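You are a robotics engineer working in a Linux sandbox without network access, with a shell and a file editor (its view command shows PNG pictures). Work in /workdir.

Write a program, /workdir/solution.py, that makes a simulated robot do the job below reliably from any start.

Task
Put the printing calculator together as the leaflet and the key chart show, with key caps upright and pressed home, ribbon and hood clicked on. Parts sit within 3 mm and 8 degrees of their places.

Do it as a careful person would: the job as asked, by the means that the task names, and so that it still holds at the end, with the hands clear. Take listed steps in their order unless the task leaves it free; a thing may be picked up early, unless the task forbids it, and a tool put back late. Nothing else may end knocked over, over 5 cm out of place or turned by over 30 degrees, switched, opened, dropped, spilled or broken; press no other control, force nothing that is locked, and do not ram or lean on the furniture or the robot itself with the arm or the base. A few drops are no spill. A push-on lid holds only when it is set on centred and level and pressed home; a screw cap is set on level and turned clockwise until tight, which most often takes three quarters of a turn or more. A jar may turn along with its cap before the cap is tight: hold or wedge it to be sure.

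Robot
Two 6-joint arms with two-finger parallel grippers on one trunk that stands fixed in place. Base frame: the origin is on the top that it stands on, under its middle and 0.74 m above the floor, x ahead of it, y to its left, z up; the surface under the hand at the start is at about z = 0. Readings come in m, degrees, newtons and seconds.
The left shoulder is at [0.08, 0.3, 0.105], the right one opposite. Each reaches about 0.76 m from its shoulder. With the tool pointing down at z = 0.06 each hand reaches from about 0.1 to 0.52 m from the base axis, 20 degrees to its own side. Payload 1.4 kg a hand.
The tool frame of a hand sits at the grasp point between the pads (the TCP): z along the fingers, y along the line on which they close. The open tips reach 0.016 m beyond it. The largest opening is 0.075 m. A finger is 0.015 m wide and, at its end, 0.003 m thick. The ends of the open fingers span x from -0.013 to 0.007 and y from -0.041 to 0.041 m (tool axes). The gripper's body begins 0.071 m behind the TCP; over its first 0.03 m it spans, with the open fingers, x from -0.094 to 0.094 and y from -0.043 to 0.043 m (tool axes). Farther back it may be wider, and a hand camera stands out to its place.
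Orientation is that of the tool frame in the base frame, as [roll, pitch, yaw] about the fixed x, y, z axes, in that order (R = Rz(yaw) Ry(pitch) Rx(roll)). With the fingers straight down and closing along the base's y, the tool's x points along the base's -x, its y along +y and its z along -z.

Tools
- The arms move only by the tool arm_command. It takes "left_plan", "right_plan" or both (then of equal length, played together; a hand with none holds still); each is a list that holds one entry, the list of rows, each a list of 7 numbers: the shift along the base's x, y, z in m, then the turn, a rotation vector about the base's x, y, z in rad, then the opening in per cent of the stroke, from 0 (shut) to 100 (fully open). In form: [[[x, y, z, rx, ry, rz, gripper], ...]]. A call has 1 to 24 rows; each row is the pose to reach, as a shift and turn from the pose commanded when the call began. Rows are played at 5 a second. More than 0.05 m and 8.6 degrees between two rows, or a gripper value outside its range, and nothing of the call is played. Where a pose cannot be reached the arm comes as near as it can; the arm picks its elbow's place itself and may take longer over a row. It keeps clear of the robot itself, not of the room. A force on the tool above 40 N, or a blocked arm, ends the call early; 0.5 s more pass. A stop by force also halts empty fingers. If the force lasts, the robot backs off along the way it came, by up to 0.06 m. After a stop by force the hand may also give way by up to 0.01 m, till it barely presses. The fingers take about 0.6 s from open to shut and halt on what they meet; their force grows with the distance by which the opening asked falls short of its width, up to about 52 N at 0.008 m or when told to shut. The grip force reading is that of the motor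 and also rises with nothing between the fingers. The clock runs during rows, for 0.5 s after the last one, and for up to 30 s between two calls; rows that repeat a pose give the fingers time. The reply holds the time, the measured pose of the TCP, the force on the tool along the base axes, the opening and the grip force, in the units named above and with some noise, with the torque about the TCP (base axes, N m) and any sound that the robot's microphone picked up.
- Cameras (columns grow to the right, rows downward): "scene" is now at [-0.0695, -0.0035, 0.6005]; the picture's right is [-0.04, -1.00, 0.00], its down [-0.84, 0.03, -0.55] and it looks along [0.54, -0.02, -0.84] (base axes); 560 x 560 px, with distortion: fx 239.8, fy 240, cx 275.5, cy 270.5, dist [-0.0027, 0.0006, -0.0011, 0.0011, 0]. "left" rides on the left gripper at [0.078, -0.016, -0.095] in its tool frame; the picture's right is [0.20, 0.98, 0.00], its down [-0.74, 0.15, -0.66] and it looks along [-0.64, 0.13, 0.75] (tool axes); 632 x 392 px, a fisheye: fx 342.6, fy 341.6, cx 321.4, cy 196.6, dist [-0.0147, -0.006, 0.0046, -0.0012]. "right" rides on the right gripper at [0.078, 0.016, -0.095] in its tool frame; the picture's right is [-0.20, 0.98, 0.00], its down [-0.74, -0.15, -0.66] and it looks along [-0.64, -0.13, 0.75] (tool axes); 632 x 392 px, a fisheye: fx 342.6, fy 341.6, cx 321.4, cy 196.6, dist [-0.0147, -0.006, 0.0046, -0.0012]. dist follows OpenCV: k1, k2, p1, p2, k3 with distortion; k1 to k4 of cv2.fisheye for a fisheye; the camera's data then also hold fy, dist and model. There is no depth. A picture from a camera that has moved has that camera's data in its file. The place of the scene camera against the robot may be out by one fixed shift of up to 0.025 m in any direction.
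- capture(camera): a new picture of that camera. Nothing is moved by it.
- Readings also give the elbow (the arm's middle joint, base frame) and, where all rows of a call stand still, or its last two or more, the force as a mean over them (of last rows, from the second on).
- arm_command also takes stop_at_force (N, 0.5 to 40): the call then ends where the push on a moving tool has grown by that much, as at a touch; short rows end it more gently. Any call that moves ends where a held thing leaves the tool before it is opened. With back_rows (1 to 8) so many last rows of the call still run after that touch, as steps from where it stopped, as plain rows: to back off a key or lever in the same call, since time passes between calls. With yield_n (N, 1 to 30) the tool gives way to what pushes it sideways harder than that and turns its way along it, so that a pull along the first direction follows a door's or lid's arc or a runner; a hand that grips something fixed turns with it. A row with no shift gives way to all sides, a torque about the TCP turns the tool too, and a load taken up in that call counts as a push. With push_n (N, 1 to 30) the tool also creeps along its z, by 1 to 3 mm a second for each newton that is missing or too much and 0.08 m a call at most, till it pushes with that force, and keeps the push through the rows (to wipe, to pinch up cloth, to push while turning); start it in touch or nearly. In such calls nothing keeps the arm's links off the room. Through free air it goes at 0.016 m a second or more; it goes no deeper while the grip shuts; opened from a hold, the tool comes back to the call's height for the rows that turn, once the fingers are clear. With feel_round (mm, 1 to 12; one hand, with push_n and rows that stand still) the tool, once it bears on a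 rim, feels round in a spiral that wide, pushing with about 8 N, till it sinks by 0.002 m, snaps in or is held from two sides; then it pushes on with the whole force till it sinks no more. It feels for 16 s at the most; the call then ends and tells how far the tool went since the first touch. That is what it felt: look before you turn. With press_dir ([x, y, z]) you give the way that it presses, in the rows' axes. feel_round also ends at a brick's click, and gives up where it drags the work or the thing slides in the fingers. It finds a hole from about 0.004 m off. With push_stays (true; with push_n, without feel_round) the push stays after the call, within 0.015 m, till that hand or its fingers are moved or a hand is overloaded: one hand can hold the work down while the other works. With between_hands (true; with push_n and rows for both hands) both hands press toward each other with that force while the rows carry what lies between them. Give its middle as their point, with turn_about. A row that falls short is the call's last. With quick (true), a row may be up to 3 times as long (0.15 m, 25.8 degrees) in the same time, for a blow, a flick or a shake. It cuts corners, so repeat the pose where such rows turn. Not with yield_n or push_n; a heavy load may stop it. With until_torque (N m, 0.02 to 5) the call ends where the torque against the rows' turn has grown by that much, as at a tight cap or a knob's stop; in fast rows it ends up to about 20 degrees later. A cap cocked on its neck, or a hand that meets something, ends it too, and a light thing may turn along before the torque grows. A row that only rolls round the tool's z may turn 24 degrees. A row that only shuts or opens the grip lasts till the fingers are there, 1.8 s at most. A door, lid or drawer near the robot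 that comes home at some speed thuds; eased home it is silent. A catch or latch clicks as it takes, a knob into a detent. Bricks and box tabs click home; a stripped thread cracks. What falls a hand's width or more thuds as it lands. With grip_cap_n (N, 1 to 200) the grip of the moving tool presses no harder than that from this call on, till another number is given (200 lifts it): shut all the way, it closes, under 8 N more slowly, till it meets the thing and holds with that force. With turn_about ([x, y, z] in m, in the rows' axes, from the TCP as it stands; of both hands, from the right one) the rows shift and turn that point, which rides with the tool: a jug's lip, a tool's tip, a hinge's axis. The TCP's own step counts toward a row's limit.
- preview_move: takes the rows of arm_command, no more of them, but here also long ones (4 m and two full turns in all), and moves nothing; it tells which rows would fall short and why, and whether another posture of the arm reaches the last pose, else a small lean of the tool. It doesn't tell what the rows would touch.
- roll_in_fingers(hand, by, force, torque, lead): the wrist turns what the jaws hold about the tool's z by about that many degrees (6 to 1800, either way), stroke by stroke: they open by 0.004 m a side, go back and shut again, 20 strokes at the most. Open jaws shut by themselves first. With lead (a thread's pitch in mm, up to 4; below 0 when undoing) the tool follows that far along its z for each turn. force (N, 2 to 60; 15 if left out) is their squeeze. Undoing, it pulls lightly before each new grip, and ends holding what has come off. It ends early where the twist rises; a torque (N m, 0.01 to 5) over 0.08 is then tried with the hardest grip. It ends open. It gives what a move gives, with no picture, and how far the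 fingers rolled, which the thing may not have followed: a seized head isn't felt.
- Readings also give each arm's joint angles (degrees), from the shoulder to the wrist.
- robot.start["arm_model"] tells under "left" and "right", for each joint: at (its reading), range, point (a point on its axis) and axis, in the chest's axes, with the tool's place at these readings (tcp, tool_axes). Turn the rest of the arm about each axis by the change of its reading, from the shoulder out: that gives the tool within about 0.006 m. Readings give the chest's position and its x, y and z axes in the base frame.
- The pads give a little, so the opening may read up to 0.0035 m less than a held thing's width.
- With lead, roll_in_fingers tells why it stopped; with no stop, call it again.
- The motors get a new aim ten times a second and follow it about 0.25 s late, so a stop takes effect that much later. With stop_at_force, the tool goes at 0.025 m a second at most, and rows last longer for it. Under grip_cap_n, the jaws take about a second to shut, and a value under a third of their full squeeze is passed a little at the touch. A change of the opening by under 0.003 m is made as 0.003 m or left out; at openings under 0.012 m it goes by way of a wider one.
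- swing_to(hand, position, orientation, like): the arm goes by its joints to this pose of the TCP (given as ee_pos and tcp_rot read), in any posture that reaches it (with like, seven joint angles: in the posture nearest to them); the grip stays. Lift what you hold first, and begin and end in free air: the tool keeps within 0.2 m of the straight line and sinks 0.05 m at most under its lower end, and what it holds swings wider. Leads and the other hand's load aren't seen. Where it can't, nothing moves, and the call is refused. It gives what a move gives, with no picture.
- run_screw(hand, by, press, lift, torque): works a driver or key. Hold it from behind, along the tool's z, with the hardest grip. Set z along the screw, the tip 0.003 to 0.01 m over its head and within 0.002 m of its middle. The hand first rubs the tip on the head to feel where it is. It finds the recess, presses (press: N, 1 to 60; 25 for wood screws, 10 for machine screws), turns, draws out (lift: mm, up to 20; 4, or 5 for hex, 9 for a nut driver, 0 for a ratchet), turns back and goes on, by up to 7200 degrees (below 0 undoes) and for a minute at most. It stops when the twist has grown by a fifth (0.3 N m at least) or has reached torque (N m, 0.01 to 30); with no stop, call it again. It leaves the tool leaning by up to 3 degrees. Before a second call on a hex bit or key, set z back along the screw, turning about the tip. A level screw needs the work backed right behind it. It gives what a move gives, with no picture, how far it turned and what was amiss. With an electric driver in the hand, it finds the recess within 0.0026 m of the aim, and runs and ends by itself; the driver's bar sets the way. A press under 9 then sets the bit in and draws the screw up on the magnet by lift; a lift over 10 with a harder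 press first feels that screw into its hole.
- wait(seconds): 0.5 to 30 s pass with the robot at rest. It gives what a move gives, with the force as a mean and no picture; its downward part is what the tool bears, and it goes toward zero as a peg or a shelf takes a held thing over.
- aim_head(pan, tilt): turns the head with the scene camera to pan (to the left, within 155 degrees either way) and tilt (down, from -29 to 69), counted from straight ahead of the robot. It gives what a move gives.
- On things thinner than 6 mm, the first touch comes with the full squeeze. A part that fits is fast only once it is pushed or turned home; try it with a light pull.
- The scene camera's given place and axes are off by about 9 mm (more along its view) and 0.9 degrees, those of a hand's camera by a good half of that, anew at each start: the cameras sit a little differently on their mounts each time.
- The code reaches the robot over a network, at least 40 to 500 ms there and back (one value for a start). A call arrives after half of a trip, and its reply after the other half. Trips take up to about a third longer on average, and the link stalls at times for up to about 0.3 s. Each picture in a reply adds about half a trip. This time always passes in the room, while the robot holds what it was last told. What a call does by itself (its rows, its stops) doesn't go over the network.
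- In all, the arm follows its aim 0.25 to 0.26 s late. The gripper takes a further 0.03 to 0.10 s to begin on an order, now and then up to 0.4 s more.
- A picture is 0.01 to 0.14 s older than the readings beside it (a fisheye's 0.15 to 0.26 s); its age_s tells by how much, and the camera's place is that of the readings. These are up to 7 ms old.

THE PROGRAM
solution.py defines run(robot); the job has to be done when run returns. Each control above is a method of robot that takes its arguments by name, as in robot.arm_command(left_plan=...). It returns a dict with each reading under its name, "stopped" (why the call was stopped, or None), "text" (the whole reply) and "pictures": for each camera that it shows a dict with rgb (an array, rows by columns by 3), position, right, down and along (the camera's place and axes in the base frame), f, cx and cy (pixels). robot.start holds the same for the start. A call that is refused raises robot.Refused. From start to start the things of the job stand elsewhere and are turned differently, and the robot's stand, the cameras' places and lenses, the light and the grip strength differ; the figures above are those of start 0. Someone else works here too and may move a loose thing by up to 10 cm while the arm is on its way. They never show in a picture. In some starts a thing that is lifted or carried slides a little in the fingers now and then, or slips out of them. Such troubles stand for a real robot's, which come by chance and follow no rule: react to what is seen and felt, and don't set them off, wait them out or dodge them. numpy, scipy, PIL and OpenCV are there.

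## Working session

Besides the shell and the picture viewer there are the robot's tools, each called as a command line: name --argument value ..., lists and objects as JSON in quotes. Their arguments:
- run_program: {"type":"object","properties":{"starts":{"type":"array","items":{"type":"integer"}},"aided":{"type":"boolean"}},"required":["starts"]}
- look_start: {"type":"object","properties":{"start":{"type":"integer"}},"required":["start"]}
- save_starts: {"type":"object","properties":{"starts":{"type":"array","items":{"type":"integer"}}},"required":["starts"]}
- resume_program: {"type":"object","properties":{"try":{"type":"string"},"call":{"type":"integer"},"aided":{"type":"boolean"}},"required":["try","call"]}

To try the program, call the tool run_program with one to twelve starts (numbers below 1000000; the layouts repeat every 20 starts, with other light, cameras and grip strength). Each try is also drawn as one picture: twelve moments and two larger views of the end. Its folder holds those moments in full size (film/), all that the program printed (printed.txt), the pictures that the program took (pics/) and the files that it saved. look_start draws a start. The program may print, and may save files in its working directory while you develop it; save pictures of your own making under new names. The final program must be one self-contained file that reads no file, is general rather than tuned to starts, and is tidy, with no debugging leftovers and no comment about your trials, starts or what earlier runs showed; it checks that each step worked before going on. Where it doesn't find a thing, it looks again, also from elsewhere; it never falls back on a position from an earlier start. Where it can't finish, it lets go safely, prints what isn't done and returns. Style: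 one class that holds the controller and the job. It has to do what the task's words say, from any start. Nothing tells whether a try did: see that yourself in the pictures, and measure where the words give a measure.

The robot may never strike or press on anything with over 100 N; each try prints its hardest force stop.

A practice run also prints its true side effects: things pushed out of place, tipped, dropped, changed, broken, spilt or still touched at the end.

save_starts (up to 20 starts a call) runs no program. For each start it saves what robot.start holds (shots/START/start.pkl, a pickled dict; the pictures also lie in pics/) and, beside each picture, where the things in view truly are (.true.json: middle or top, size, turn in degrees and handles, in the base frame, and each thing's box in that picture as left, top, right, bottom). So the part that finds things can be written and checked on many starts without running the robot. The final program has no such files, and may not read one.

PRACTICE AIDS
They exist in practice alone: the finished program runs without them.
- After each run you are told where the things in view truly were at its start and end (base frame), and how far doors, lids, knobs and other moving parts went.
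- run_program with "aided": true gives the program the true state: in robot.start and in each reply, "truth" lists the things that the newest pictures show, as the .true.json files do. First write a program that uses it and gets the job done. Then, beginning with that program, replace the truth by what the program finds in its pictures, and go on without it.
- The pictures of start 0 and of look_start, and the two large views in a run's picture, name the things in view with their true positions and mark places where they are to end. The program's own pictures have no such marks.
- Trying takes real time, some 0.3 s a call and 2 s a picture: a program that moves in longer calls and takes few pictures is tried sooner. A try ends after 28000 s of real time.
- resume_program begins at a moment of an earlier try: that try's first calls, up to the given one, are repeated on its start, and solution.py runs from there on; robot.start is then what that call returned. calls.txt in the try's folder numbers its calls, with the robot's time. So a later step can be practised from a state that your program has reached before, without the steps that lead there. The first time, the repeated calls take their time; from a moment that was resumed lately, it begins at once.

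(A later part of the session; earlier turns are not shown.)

View /workdir/runs/002_start7/pics/000_scene.png

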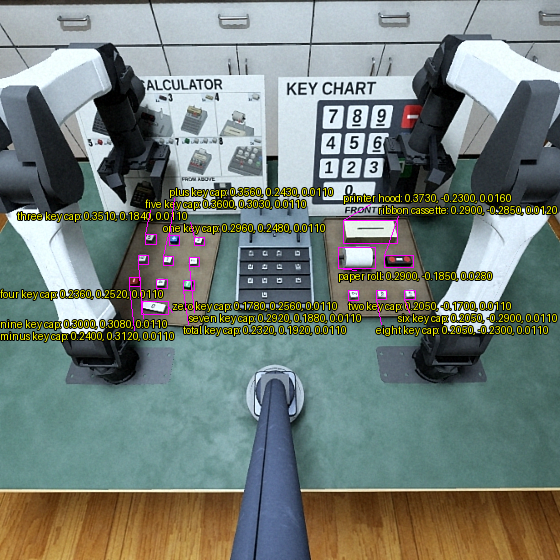

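```bash
cd /workdir; cat > tools/xlib.py <<'EOF'
import numpy as np, cv2, pickle, time
from scipy.spatial.transform import Rotation as Rot
LOG=[]
def down(yaw=0,pitch=0,roll=0):
    return Rot.from_euler('z',yaw,degrees=True)*Rot.from_euler('y',-pitch,degrees=True)*Rot.from_euler('x',roll,degrees=True)*Rot.from_euler('xyz',[180,0,180],degrees=True)
class X:
    def __init__(s,robot):
        s.r=robot; s.last=robot.start; s.grip={'left':100,'right':100}; s.pics=[]
    def pose(s,h):
        return np.array(s.last[h+'_ee_pos']),Rot.from_euler('xyz',s.last[h+'_tcp_rot'],degrees=True)
    def note(s,rep,tag=''):
        if 'left_ee_pos' in rep: s.last=rep
        LOG.append((tag,{k:v for k,v in rep.items() if k!='pictures'}))
        return rep
    def cmd(s,h,rows,**k):
        rows=[[float(v) for v in r] for r in rows]
        return s.note(s.r.arm_command(**{h+'_plan':[rows]},**k),('cmd',h,rows,k))
    def rel(s,h,d,w=(0,0,0),g=None,step=0.03,hold=1,**k):
        d=np.array(d,float);w=np.array(w,float)
        if g is not None: s.grip[h]=g
        n=max(1,int(np.ceil(max(np.linalg.norm(d)/step,np.degrees(np.linalg.norm(w))/7.5))))
        m=int(np.ceil(n/22))
        for j in range(m):
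            nn=int(np.ceil(n/m))
            rows=[[*(d/m*(i+1)/nn),*(w/m*(i+1)/nn),s.grip[h]] for i in range(nn)]
            rows+= [rows[-1]]*hold
            rep=s.cmd(h,rows,**k)
        return rep
    def go(s,h,p,R=None,g=None,it=1,**k):
        for i in range(it):
            p0,R0=s.pose(h)
            w=(R*R0.inv()).as_rotvec() if R is not None else np.zeros(3)
            rep=s.rel(h,np.array(p)-p0,w,g,**k)
        p0,R0=s.pose(h)
        print('go',h,np.round(p,4),'err mm',np.round((p0-p)*1000,1),'rot',None if R is None else np.round((R0*R.inv()).as_rotvec(degrees=True),1),rep['stopped'],rep[h+'_ft_force'])
        return rep
    def cap(s,c,tag=''):
        rep=s.note(s.r.capture(camera=c),('cap',c))
        s.pics.append((tag,c,rep['pictures'][c],{k:v for k,v in s.last.items() if k!='pictures'},rep.get('truth')))
        return rep
    def save(s):
        pickle.dump(dict(log=LOG,pics=s.pics),open('log.pkl','wb'))
EOF
cat > scratch/e1.py <<'EOF'
def run(robot):
    x=X(robot)
    try:
        r=x.go('left',[0.33,0.25,0.2],down(0,30)); print(r['text']); print(r.keys(), r['pictures'].keys())
        r=x.cap('left'); print(r['text']); print(r.keys())
        x.go('right',[0.33,-0.3,0.2],down(0,30))
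        x.cap('right')
        for p in ([0.42,0.33,0.22],[0.42,0.23,0.22],[0.42,0.13,0.22],[0.41,0.13,0.13],[0.41,0.23,0.13],[0.41,0.33,0.13]):
            x.go('left',p,down(0,25)); x.cap('left')
        x.go('left',[0.3,0.25,0.15],down(0,0),it=2)
        x.cap('left')
        for p in ([0.36,0.0,0.12],[0.30,0.0,0.12],[0.42,0.0,0.12],[0.30,0.0,0.08]):
            x.go('left',p,down(0,0),it=2); x.cap('left')
        x.go('left',[0.36,0.0,0.12],down(-60,0),it=2); x.cap('left')
        x.go('left',[0.3,0.3,0.15],down(0,0))
        x.cap('scene')
    finally:
        x.save()
EOF
cat tools/xlib.py scratch/e1.py > solution.py
```

```text
(no output)
```

run_program --starts '[0]' --aided true

```text
start 0: the program ran to its end; ended at 32 s after 36 calls; force stops 0; side effects: none; picture: runs/003_start0/film.png
truly, at the start (base frame, m): paper roll middle [0.34, -0.185, 0.028], turned -90.0 degrees; zero key cap middle [0.226, 0.244, 0.011], turned -98.0 degrees; one key cap middle [0.344, 0.244, 0.011], turned -91.0 degrees; two key cap middle [0.255, -0.17, 0.011], turned 6.0 degrees; three key cap middle [0.404, 0.184, 0.011], turned -94.0 degrees; four key cap middle [0.284, 0.244, 0.011], turned -177.0 degrees; five key cap middle [0.404, 0.304, 0.011], turned -97.0 degrees; six key cap middle [0.255, -0.29, 0.011], turned -90.0 degrees; seven key cap middle [0.344, 0.184, 0.011], turned 7.0 degrees; eight key cap middle [0.255, -0.23, 0.011], turned -93.0 degrees; nine key cap middle [0.344, 0.304, 0.011], turned -176.0 degrees; total key cap middle [0.284, 0.184, 0.011], turned -96.0 degrees; plus key cap middle [0.404, 0.244, 0.011], turned -89.0 degrees; minus key cap middle [0.284, 0.304, 0.011], turned 8.0 degrees; ribbon cassette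 middle [0.34, -0.285, 0.012], turned -90.0 degrees; printer hood middle [0.423, -0.23, 0.016], turned -90.0 degrees
truly, at the end (base frame, m): paper roll middle [0.34, -0.185, 0.028], turned -90.0 degrees; zero key cap middle [0.226, 0.244, 0.011], turned -98.0 degrees; one key cap middle [0.344, 0.244, 0.011], turned -91.0 degrees; two key cap middle [0.255, -0.17, 0.011], turned 6.0 degrees; three key cap middle [0.404, 0.184, 0.011], turned -94.0 degrees; four key cap middle [0.284, 0.244, 0.011], turned -177.0 degrees; five key cap middle [0.404, 0.304, 0.011], turned -97.0 degrees; six key cap middle [0.255, -0.29, 0.011], turned -90.0 degrees; seven key cap middle [0.344, 0.184, 0.011], turned 7.0 degrees; eight key cap middle [0.255, -0.23, 0.011], turned -93.0 degrees; nine key cap middle [0.344, 0.304, 0.011], turned -176.0 degrees; total key cap middle [0.284, 0.184, 0.011], turned -96.0 degrees; plus key cap middle [0.404, 0.244, 0.011], turned -89.0 degrees; minus key cap middle [0.284, 0.304, 0.011], turned 8.0 degrees; ribbon cassette middle [0.34, -0.285, 0.012], turned -90.0 degrees; printer hood middle [0.423, -0.23, 0.016], turned -90.0 degrees
]
left_ft_force: [-0.2, -0.3, -0.4]
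left_torque: [-0.03, -0.02, 0.01]
left_opening: 0.075
left_grasp_force: 0.1
left_joint angles: [12.7, -14.9, 0.0, 102.5, 63.2, 96.0, 11.3]
left_elbow: [0.013, 0.3099, 0.3599]
right_ee_pos: [0.3992, -0.2968, 0.1169]
right_tcp_rot: [179.8, -1.6, 180.0]
right_ft_force: [-0.4, 0.7, 0.2]
right_torque: [0.0, 0.04, 0.01]
right_opening: 0.075
right_grasp_force: 0.1
right_joint angles: [0.4, 26.6, 0.0, 73.8, 81.3, 89.8, 0.4]
right_elbow: [0.1979, -0.2991, 0.3408]
left joints allow a turn about the tool's z of: [140.0, -110.0]
chest position: [0.0001, 0.0001, 0.105]
chest axes: [[1.0, 0.0, 0.0], [0.0, 1.0, 0.0], [0.0, 0.0, 1.0]]
head pan, tilt: [-2.2, 57.0]
dict_keys(['stopped', 'text', 'clock', 'left_ee_pos', 'left_tcp_rot', 'left_ft_force', 'left_torque', 'left_opening', 'left_grasp_force', 'left_joint angles', 'left_elbow', 'right_ee_pos', 'right_tcp_rot', 'right_ft_force', 'right_torque', 'right_opening', 'right_grasp_force', 'right_joint angles', 'right_elbow', "left joints allow a turn about the tool's z of", 'chest position', 'chest axes', 'head pan, tilt', 'truth', 'pictures']) dict_keys([])
taken
dict_keys(['stopped', 'text', 'taken', 'truth', 'pictures'])
go right [ 0.33 -0.3   0.2 ] err mm [-1.6 -0.3  0.5] rot [0.1 0.4 0.1] None [0.8, -0.5, 0.8]
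go left [0.42 0.33 0.22] err mm [ 1.   1.1 -0.1] rot [ 0.6 -0.8  0.4] None [-1.4, -0.2, -1.2]
go left [0.42 0.23 0.22] err mm [0.6 0.  0.3] rot [-0.3  0.3 -0.5] None [-1.3, -0.5, -2.0]
go left [0.42 0.13 0.22] err mm [-1.   0.1  0.3] rot [-0.5  0.3 -0.2] None [0.1, 0.5, 0.1]
go left [0.41 0.13 0.13] err mm [-0.1 -0.1 -2.7] rot [ 0.7  0.4 -0.1] None [1.2, -0.9, 0.0]
go left [0.41 0.23 0.13] err mm [1.8 0.2 1.7] rot [ 0.2 -0.3  0.8] None [0.9, 0.0, 0.6]
go left [0.41 0.33 0.13] err mm [-1.7 -0.3  0.4] rot [-0.  -0.1  0. ] None [-0.4, -0.4, 0.0]
go left [0.3  0.25 0.15] err mm [-0.7 -1.2  0. ] rot [-0.1  0.1  0. ] None [-0.8, -0.1, -0.3]
go left [0.36 0.   0.12] err mm [-7.1 19.6 -0.1] rot [-0.5 -0.4 -0.1] None [-1.7, 1.4, -1.3]
go left [0.3  0.   0.12] err mm [-0.4 -0.4  0.6] rot [-0.1 -0.   0.2] None [0.8, -1.6, 0.4]
go left [0.42 0.   0.12] err mm [-76.4   1.5  -0.8] rot [-0.7 -0.7  0.6] None [-2.4, 2.0, -1.6]
go left [0.3  0.   0.08] err mm [-0.5 -0.5 -0.5] rot [-0.  -0.1 -0.1] None [0.0, 0.4, -1.0]
go left [0.36 0.   0.12] err mm [-21.7  -1.5 -14.5] rot [-0.6 -0.4 19.7] None [-2.8, 3.6, -1.1]
go left [0.3  0.3  0.15] err mm [1.8 0.2 0.3] rot [0.1 0.2 0.1] None [2.0, 0.0, 0.9]
```

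```bash
cd /workdir; ls -R runs/003_start0; cat runs/003_start0/printed.txt | head -20; cat runs/003_start0/calls.txt | head -50
```

```text
runs/003_start0:
calls.txt
film
film.png
log.pkl
pics
printed.txt
solution.py

runs/003_start0/film:
00_0s.png
01_6s.png
02_6s.png
03_12s.png
04_19s.png
05_19s.png
06_25s.png
07_25s.png
08_32s.png
09_32s.png
10_32s.png
11_32s.png

runs/003_start0/pics:
000_left.json
000_left.png
000_right.json
000_right.png
000_scene.json
000_scene.png
002_left.json
002_left.png
004_right.json
004_right.png
007_left.json
007_left.png
009_left.json
009_left.png
011_left.json
011_left.png
013_left.json
013_left.png
016_left.json
016_left.png
018_left.json
018_left.png
021_left.json
021_left.png
025_left.json
025_left.png
028_left.json
028_left.png
031_left.json
031_left.png
035_left.json
035_left.png
038_left.json
038_left.png
041_scene.json
041_scene.png
go left [0.33 0.25 0.2 ] err mm [-0.9 -1.5 -0.7] rot [-0.3  0.3  0.1] None [-0.2, -0.3, -0.4]
clock: 1.9
left_ee_pos: [0.3291, 0.2485, 0.1993]
left_tcp_rot: [-179.6, 29.7, -179.7]
left_ft_force: [-0.2, -0.3, -0.4]
left_torque: [-0.03, -0.02, 0.01]
left_opening: 0.075
left_grasp_force: 0.1
left_joint angles: [12.7, -14.9, 0.0, 102.5, 63.2, 96.0, 11.3]
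left_elbow: [0.013, 0.3099, 0.3599]
right_ee_pos: [0.3992, -0.2968, 0.1169]
right_tcp_rot: [179.8, -1.6, 180.0]
right_ft_force: [-0.4, 0.7, 0.2]
right_torque: [0.0, 0.04, 0.01]
right_opening: 0.075
right_grasp_force: 0.1
right_joint angles: [0.4, 26.6, 0.0, 73.8, 81.3, 89.8, 0.4]
right_elbow: [0.1979, -0.2991, 0.3408]
left joints allow a turn about the tool's z of: [140.0, -110.0]
chest position: [0.0001, 0.0001, 0.105]
1 1.9 s arm_command
2 1.9 s capture
3 3.7 s arm_command
4 3.8 s capture
5 5.5 s arm_command
6 5.6 s capture
7 7.2 s arm_command
8 7.2 s capture
9 8.8 s arm_command
10 8.9 s capture
11 10.5 s arm_command
12 10.5 s capture
13 12.1 s arm_command
14 12.2 s capture
15 13.9 s arm_command
16 14.0 s capture
17 15.8 s arm_command
18 16.7 s arm_command
19 16.8 s capture
20 19.3 s arm_command
21 20.1 s arm_command
22 20.1 s capture
23 21.3 s arm_command
24 22.3 s arm_command
25 22.3 s capture
26 23.3 s arm_command
27 24.1 s arm_command
28 24.1 s capture
29 25.4 s arm_command
30 26.4 s arm_command
31 26.4 s capture
32 28.2 s arm_command
33 29.0 s arm_command
34 29.1 s capture
35 32.0 s arm_command
36 32.1 s capture
```

View /workdir/runs/003_start0/film.png

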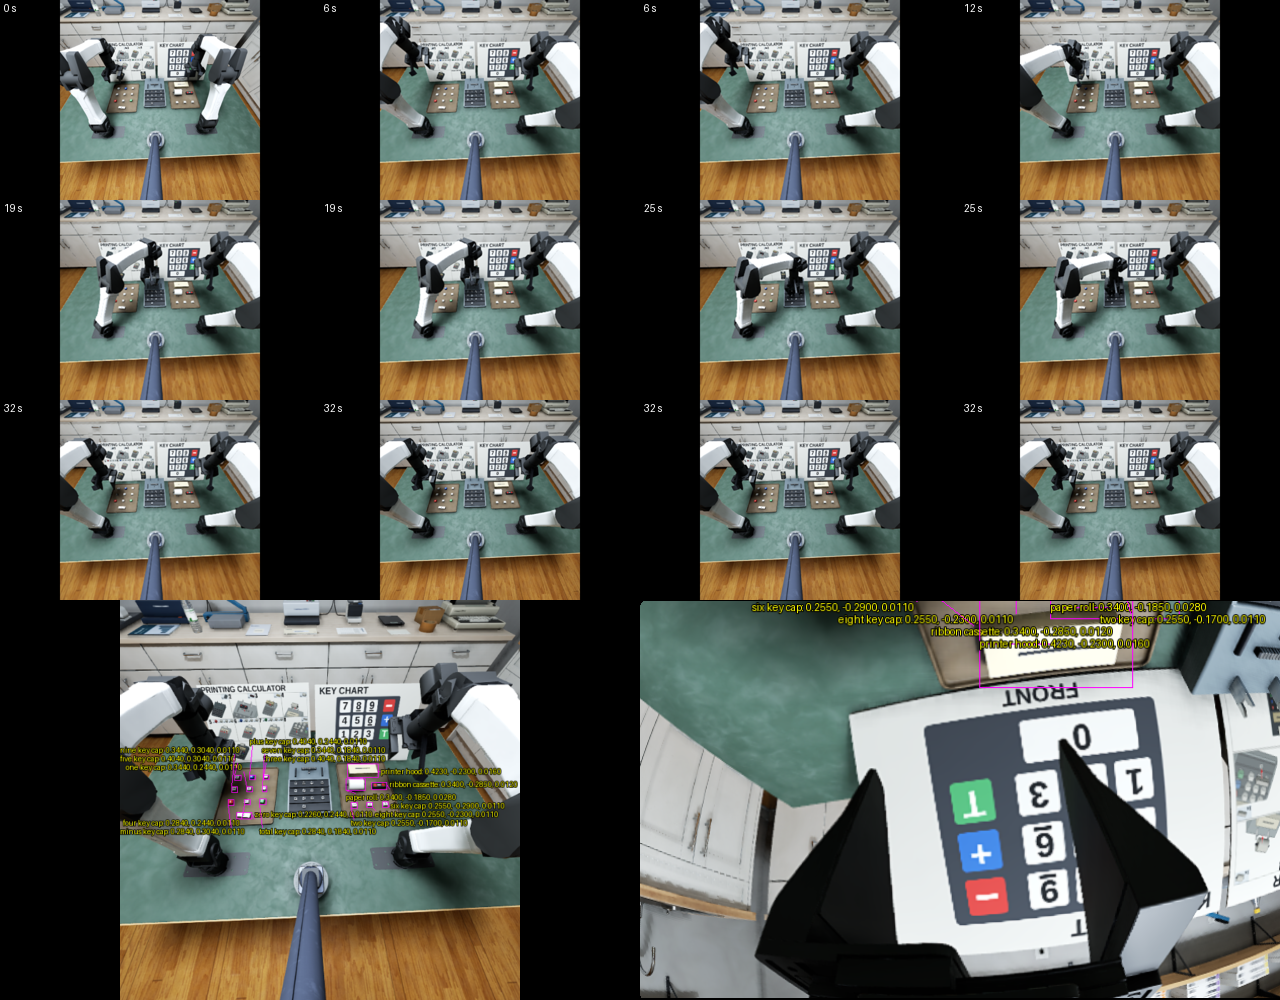

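```bash
cd /workdir; cat > tools/mont.py <<'EOF'
import sys,cv2,numpy as np
def mont(ims,cols,out,scale=1.0):
    h=max(i.shape[0] for i in ims); w=max(i.shape[1] for i in ims)
    rows=(len(ims)+cols-1)//cols
    g=np.zeros((rows*h,cols*w,3),np.uint8)
    for k,i in enumerate(ims):
        if i.ndim==2: i=cv2.cvtColor(i,cv2.COLOR_GRAY2BGR)
        g[(k//cols)*h:(k//cols)*h+i.shape[0],(k%cols)*w:(k%cols)*w+i.shape[1]]=i
    if scale!=1: g=cv2.resize(g,None,fx=scale,fy=scale,interpolation=cv2.INTER_CUBIC if scale>1 else cv2.INTER_AREA)
    cv2.imwrite(out,g)
if __name__=='__main__':
    out,cols,scale=sys.argv[1],int(sys.argv[2]),float(sys.argv[3])
    ims=[]
    for f in sys.argv[4:]:
        im=cv2.imread(f)
        if 'scene' not in f and 'film' not in f: im=np.ascontiguousarray(im[::-1,::-1])
        cv2.putText(im,f.split('/')[-1],(4,14),0,0.5,(0,255,255),1)
        ims.append(im)
    mont(ims,cols,out,scale)
EOF
P=runs/003_start0/pics; python3 tools/mont.py scratch/m1.png 2 1.5 $P/007_left.png $P/009_left.png $P/011_left.png $P/013_left.png $P/016_left.png $P/018_left.png;  python3 tools/mont.py scratch/m2.png 2 1.5 $P/021_left.png $P/025_left.png $P/028_left.png $P/031_left.png $P/035_left.png $P/038_left.png
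```

```text
(no output)
```

View /workdir/scratch/m1.png

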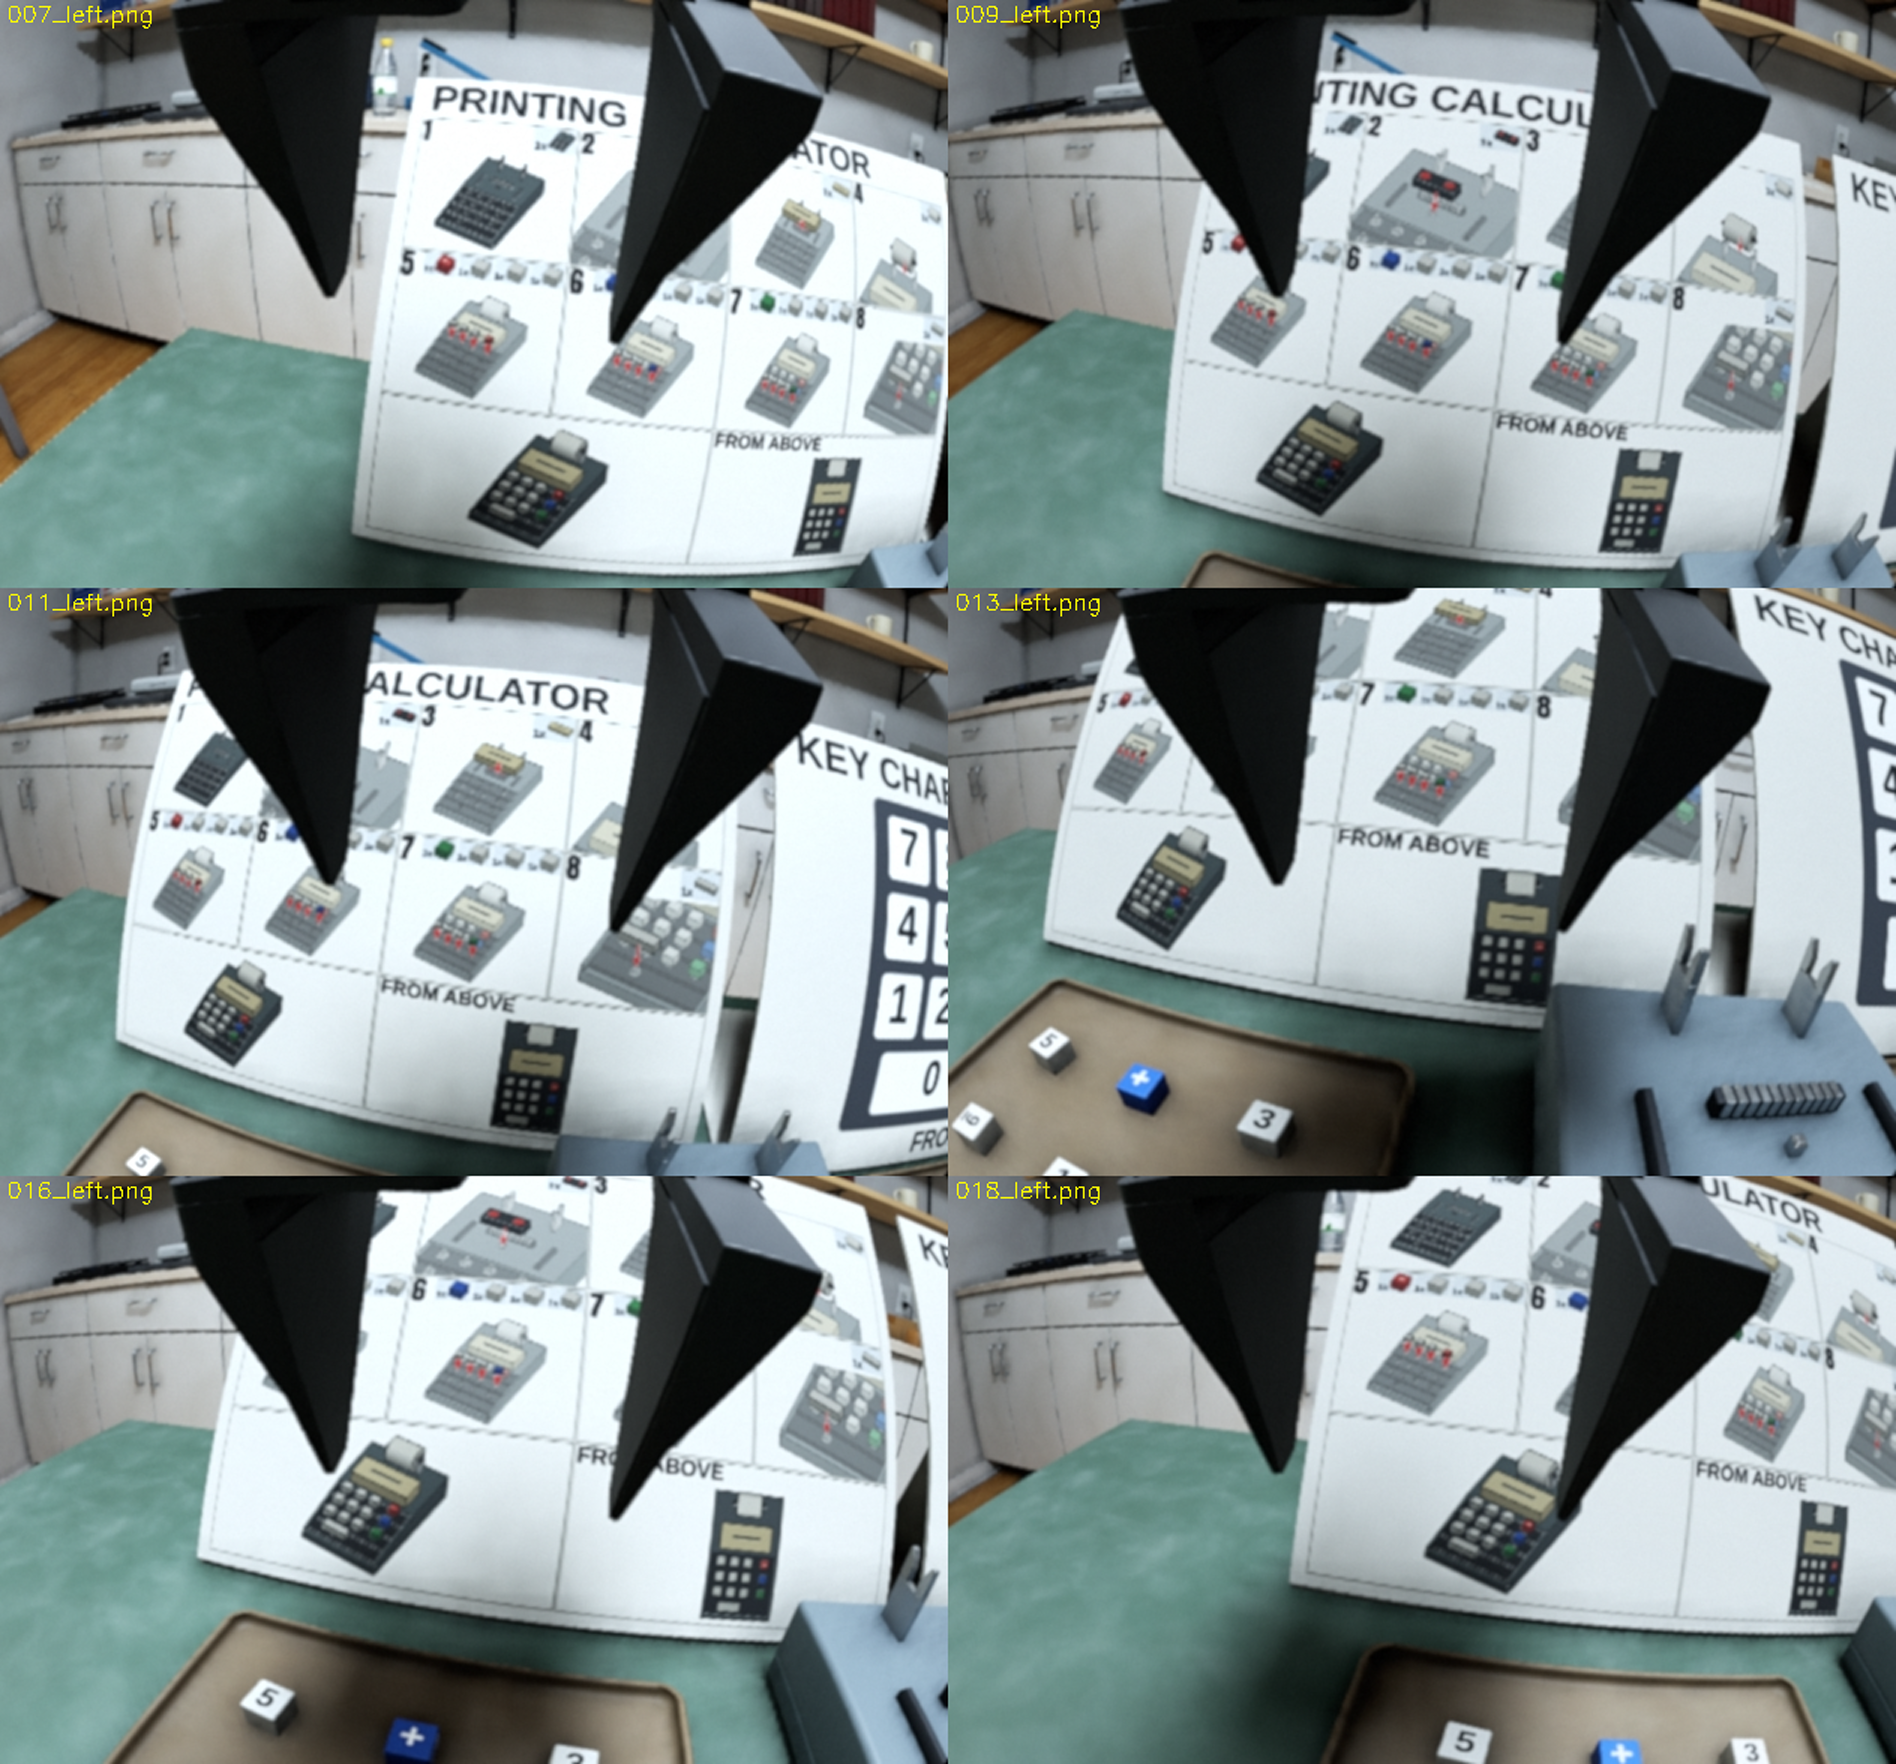

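View /workdir/scratch/m2.png

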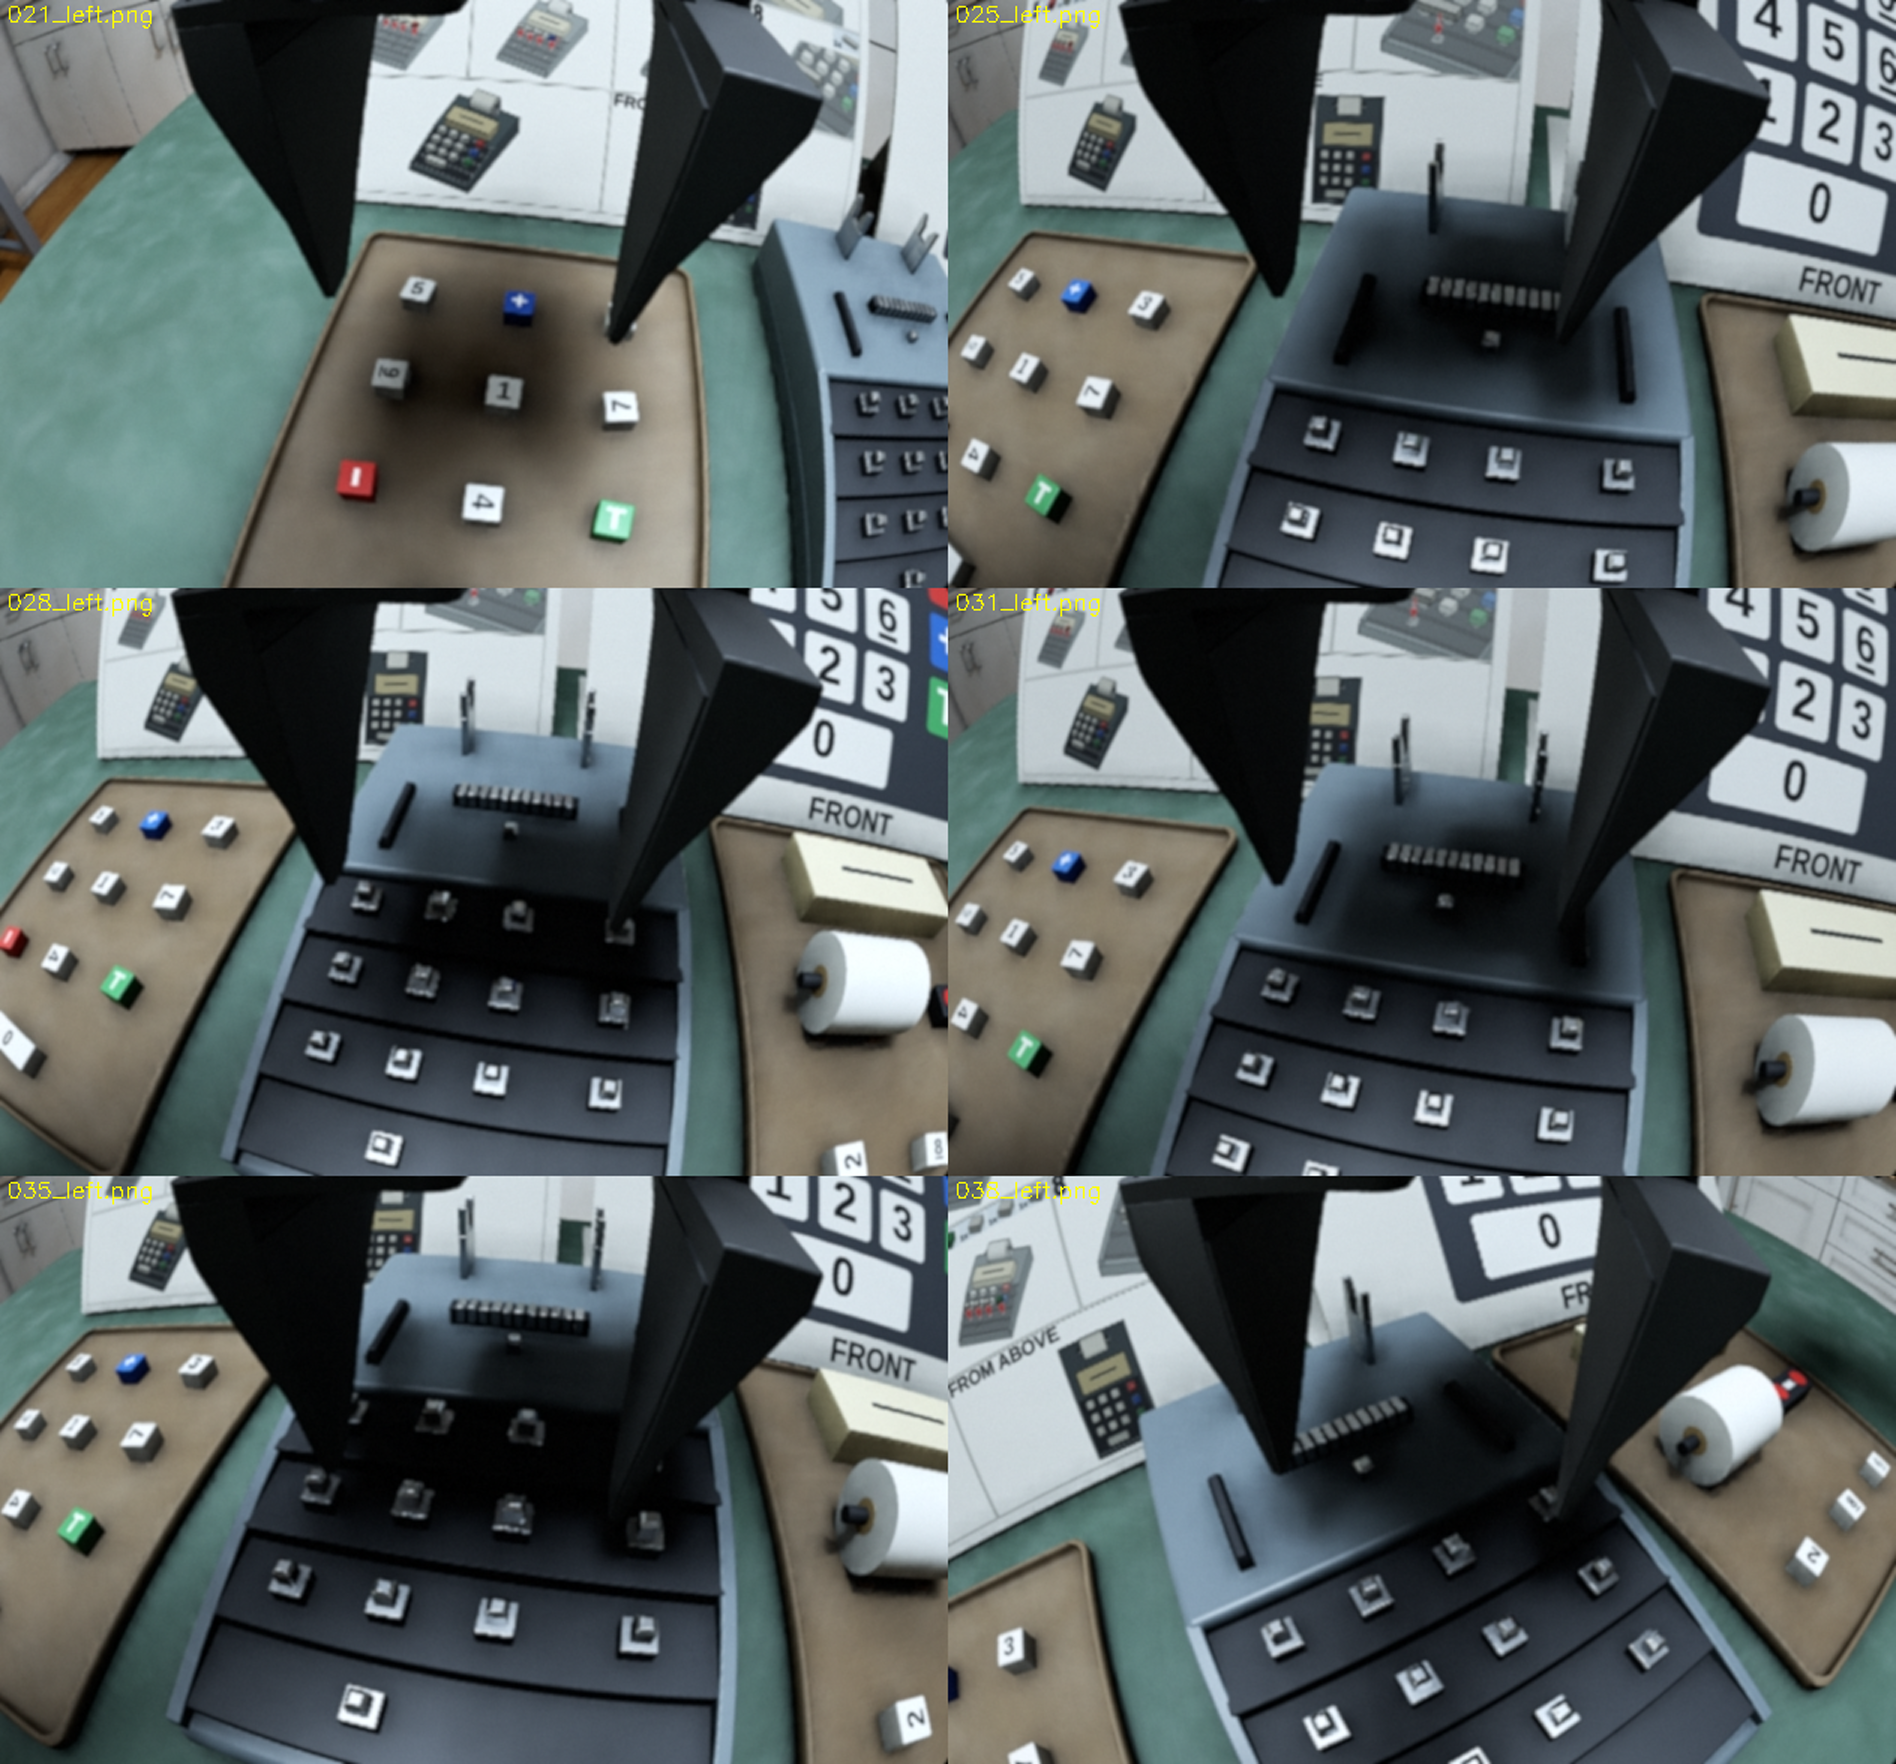

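```bash
cd /workdir; cat > tools/kin.py <<'EOF'
import numpy as np,pickle
from scipy.spatial.transform import Rotation as Rot
class Kin:
    def __init__(s,m,chest):
        k=[0,1,3,4,5,6]
        s.at=np.radians(np.array(m['at'])[k]); s.rng=np.radians(np.array(m['range'])[k])
        s.pt=np.array(m['point'])[k]+chest; s.ax=np.array(m['axis'],float)[k]; s.ax/=np.linalg.norm(s.ax,axis=1)[:,None]
        s.tcp=np.array(m['tcp'])+chest; s.R=Rot.from_matrix(np.array(m['tool_axes']).T).as_matrix()
    def fk(s,q):
        R=np.eye(3);t=np.zeros(3);A=[];P=[]
        for i in range(6):
            A.append(R@s.ax[i]);P.append(R@s.pt[i]+t)
            r=Rot.from_rotvec(s.ax[i]*(q[i]-s.at[i])).as_matrix()
            t=t+R@(s.pt[i]-r@s.pt[i]);R=R@r
        p=R@s.tcp+t;A=np.array(A);P=np.array(P)
        return p,R@s.R,np.vstack([np.cross(A,p-P).T,A.T])
    def ik(s,p,R,q=None):
        q=s.at.copy() if q is None else q.copy()
        for i in range(60):
            p0,R0,J=s.fk(q)
            e=np.r_[p-p0,0.2*Rot.from_matrix(R@R0.T).as_rotvec()]
            if np.linalg.norm(e)<1e-5:break
            J=J.copy();J[3:]*=0.2
            dq=J.T@np.linalg.solve(J@J.T+1e-5*np.eye(6),e)
            q+=dq*min(1,0.4/np.abs(dq).max())
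        return q,np.linalg.norm(e)
    def margin(s,p,R):
        q,e=s.ik(np.array(p),R)
        if e>1e-3: return -99,q
        return np.degrees(np.minimum(q-s.rng[:,0],s.rng[:,1]-q).min()),q
def load(i=0):
    s=pickle.load(open(f'/workdir/shots/{i}/start.pkl','rb'))
    return {h:Kin(s['arm_model'][h],np.array(s['chest position'])) for h in('left','right')}
EOF
cat > scratch/k1.py <<'EOF'
import sys; sys.path.insert(0,'tools')
from kin import *; from xlib import down
K=load()
L=pickle.load(open('runs/003_start0/log.pkl','rb'))
for tag,r in L['log'][::4]:
    if 'left_ee_pos' in r:
        q=np.radians(np.array(r['left_joint angles'])[[0,1,3,4,5,6]])
        p,R,J=K['left'].fk(q); print(np.round((p-r['left_ee_pos'])*1000,1), r['left_joint angles'])
k=K['left']
for p in ([0.32,-0.145,0.06],[0.32,-0.045,0.06],[0.32,-0.145,0.09],[0.24,-0.1,0.05],[0.38,-0.1,0.07],[0.44,-0.1,0.11],[0.44,0,0.11],[0.44,0.1,0.11],[0.42,0.41,0.02],[0.178,0.25,0.02],[0.19,0.1,0.04]):
    print(p)
    for yaw in (0,-90,90):
        print('  yaw',yaw,[ (pit,int(k.margin(p,down(yaw,pit).as_matrix())[0])) for pit in (-20,0,10,20,30,40,50)])
EOF
python3 scratch/k1.py
python3 -c "
import cv2
im=cv2.imread('runs/003_start0/pics/035_left.png')[::-1,::-1]
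cv2.imwrite('scratch/z1.png',cv2.resize(im[190:392,100:500],None,fx=4.5,fy=4.5,interpolation=cv2.INTER_CUBIC))
"
```

```text
[ 0.2 -0.   0.2] [12.7, -14.9, 0.0, 102.5, 63.2, 96.0, 11.3]
[ 0.4 -0.3  0.1] [-5.0, 9.1, 0.0, 73.8, 71.3, 88.5, -4.5]
[ 0.5 -0.3  0.1] [27.1, 20.6, 0.0, 58.3, 78.5, 100.5, 24.9]
[-0.   0.2 -0. ] [12.4, 5.4, 0.0, 98.3, 51.6, 95.7, 11.9]
[-0.1 -0.1  0.1] [9.7, 3.6, 0.0, 95.1, 80.9, 89.6, 9.3]
[ 0.2  0.4 -0.4] [39.7, 39.8, 0.0, 52.0, 87.6, 89.9, 39.6]
[0.2 0.1 0. ] [46.2, 32.2, 0.0, 73.9, 74.1, 90.1, 45.7]
[ 0.3  0.1 -0.1] [46.6, 44.3, 0.0, 47.5, 87.5, 90.0, 6.3]
[0.32, -0.145, 0.06]
  yaw 0 [(-20, -99), (0, -99), (10, -99), (20, 2), (30, 19), (40, 30), (50, 41)]
  yaw -90 [(-20, -99), (0, -99), (10, -99), (20, 20), (30, 40), (40, 57), (50, 60)]
  yaw 90 [(-20, -26), (0, -29), (10, -99), (20, -99), (30, -99), (40, -99), (50, -99)]
[0.32, -0.045, 0.06]
  yaw 0 [(-20, -99), (0, 9), (10, 20), (20, 29), (30, 39), (40, 48), (50, 44)]
  yaw -90 [(-20, -99), (0, 7), (10, 22), (20, 35), (30, 47), (40, 61), (50, 54)]
  yaw 90 [(-20, -17), (0, -21), (10, -24), (20, -27), (30, -34), (40, -99), (50, -99)]
[0.32, -0.145, 0.09]
  yaw 0 [(-20, -99), (0, -99), (10, -99), (20, -99), (30, 10), (40, 23), (50, 34)]
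  yaw -90 [(-20, -99), (0, -99), (10, -99), (20, 9), (30, 33), (40, 51), (50, 60)]
  yaw 90 [(-20, -26), (0, -29), (10, -99), (20, -99), (30, -99), (40, -99), (50, -99)]
[0.24, -0.1, 0.05]
  yaw 0 [(-20, -7), (0, 12), (10, 19), (20, 25), (30, 31), (40, 36), (50, 39)]
  yaw -90 [(-20, -99), (0, 6), (10, 24), (20, 39), (30, 54), (40, 66), (50, 54)]
  yaw 90 [(-20, -32), (0, -35), (10, -37), (20, -39), (30, -99), (40, -99), (50, -99)]
[0.38, -0.1, 0.07]
  yaw 0 [(-20, -99), (0, -99), (10, -99), (20, 8), (30, 25), (40, 38), (50, 45)]
  yaw -90 [(-20, -99), (0, -99), (10, -99), (20, 15), (30, 34), (40, 50), (50, 54)]
  yaw 90 [(-20, -17), (0, -20), (10, -99), (20, -99), (30, -99), (40, -99), (50, -99)]
[0.44, -0.1, 0.11]
  yaw 0 [(-20, -99), (0, -99), (10, -99), (20, -99), (30, -99), (40, 24), (50, 44)]
  yaw -90 [(-20, -99), (0, -99), (10, -99), (20, -99), (30, -99), (40, 28), (50, 47)]
  yaw 90 [(-20, -12), (0, -99), (10, -99), (20, -99), (30, -99), (40, -99), (50, -99)]
[0.44, 0, 0.11]
  yaw 0 [(-20, -99), (0, -99), (10, -99), (20, 13), (30, 30), (40, 45), (50, 53)]
  yaw -90 [(-20, -99), (0, -99), (10, -99), (20, 7), (30, 21), (40, 33), (50, 45)]
  yaw 90 [(-20, -1), (0, -5), (10, -99), (20, -99), (30, -99), (40, -99), (50, -99)]
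[0.44, 0.1, 0.11]
  yaw 0 [(-20, -99), (0, -8), (10, 11), (20, 26), (30, 40), (40, 55), (50, 61)]
  yaw -90 [(-20, -99), (0, -1), (10, 7), (20, 15), (30, 21), (40, 28), (50, 35)]
  yaw 90 [(-20, 12), (0, 5), (10, -1), (20, -12), (30, -28), (40, -99), (50, -99)]
[0.42, 0.41, 0.02]
  yaw 0 [(-20, -4), (0, 25), (10, 39), (20, 52), (30, 56), (40, 45), (50, 34)]
  yaw -90 [(-20, 26), (0, 17), (10, 12), (20, 7), (30, 1), (40, -5), (50, -14)]
  yaw 90 [(-20, 18), (0, 28), (10, 32), (20, 35), (30, 38), (40, 35), (50, 30)]
[0.178, 0.25, 0.02]
  yaw 0 [(-20, 25), (0, 30), (10, 25), (20, 20), (30, 15), (40, 11), (50, 8)]
  yaw -90 [(-20, 28), (0, 27), (10, 25), (20, 23), (30, 22), (40, 13), (50, -4)]
  yaw 90 [(-20, 20), (0, 22), (10, 10), (20, -2), (30, -14), (40, -25), (50, -35)]
[0.19, 0.1, 0.04]
  yaw 0 [(-20, 21), (0, 32), (10, 36), (20, 40), (30, 39), (40, 35), (50, 32)]
  yaw -90 [(-20, 16), (0, 32), (10, 39), (20, 40), (30, 33), (40, 26), (50, 19)]
  yaw 90 [(-20, -11), (0, -22), (10, -27), (20, -32), (30, -37), (40, -41), (50, -46)]
```

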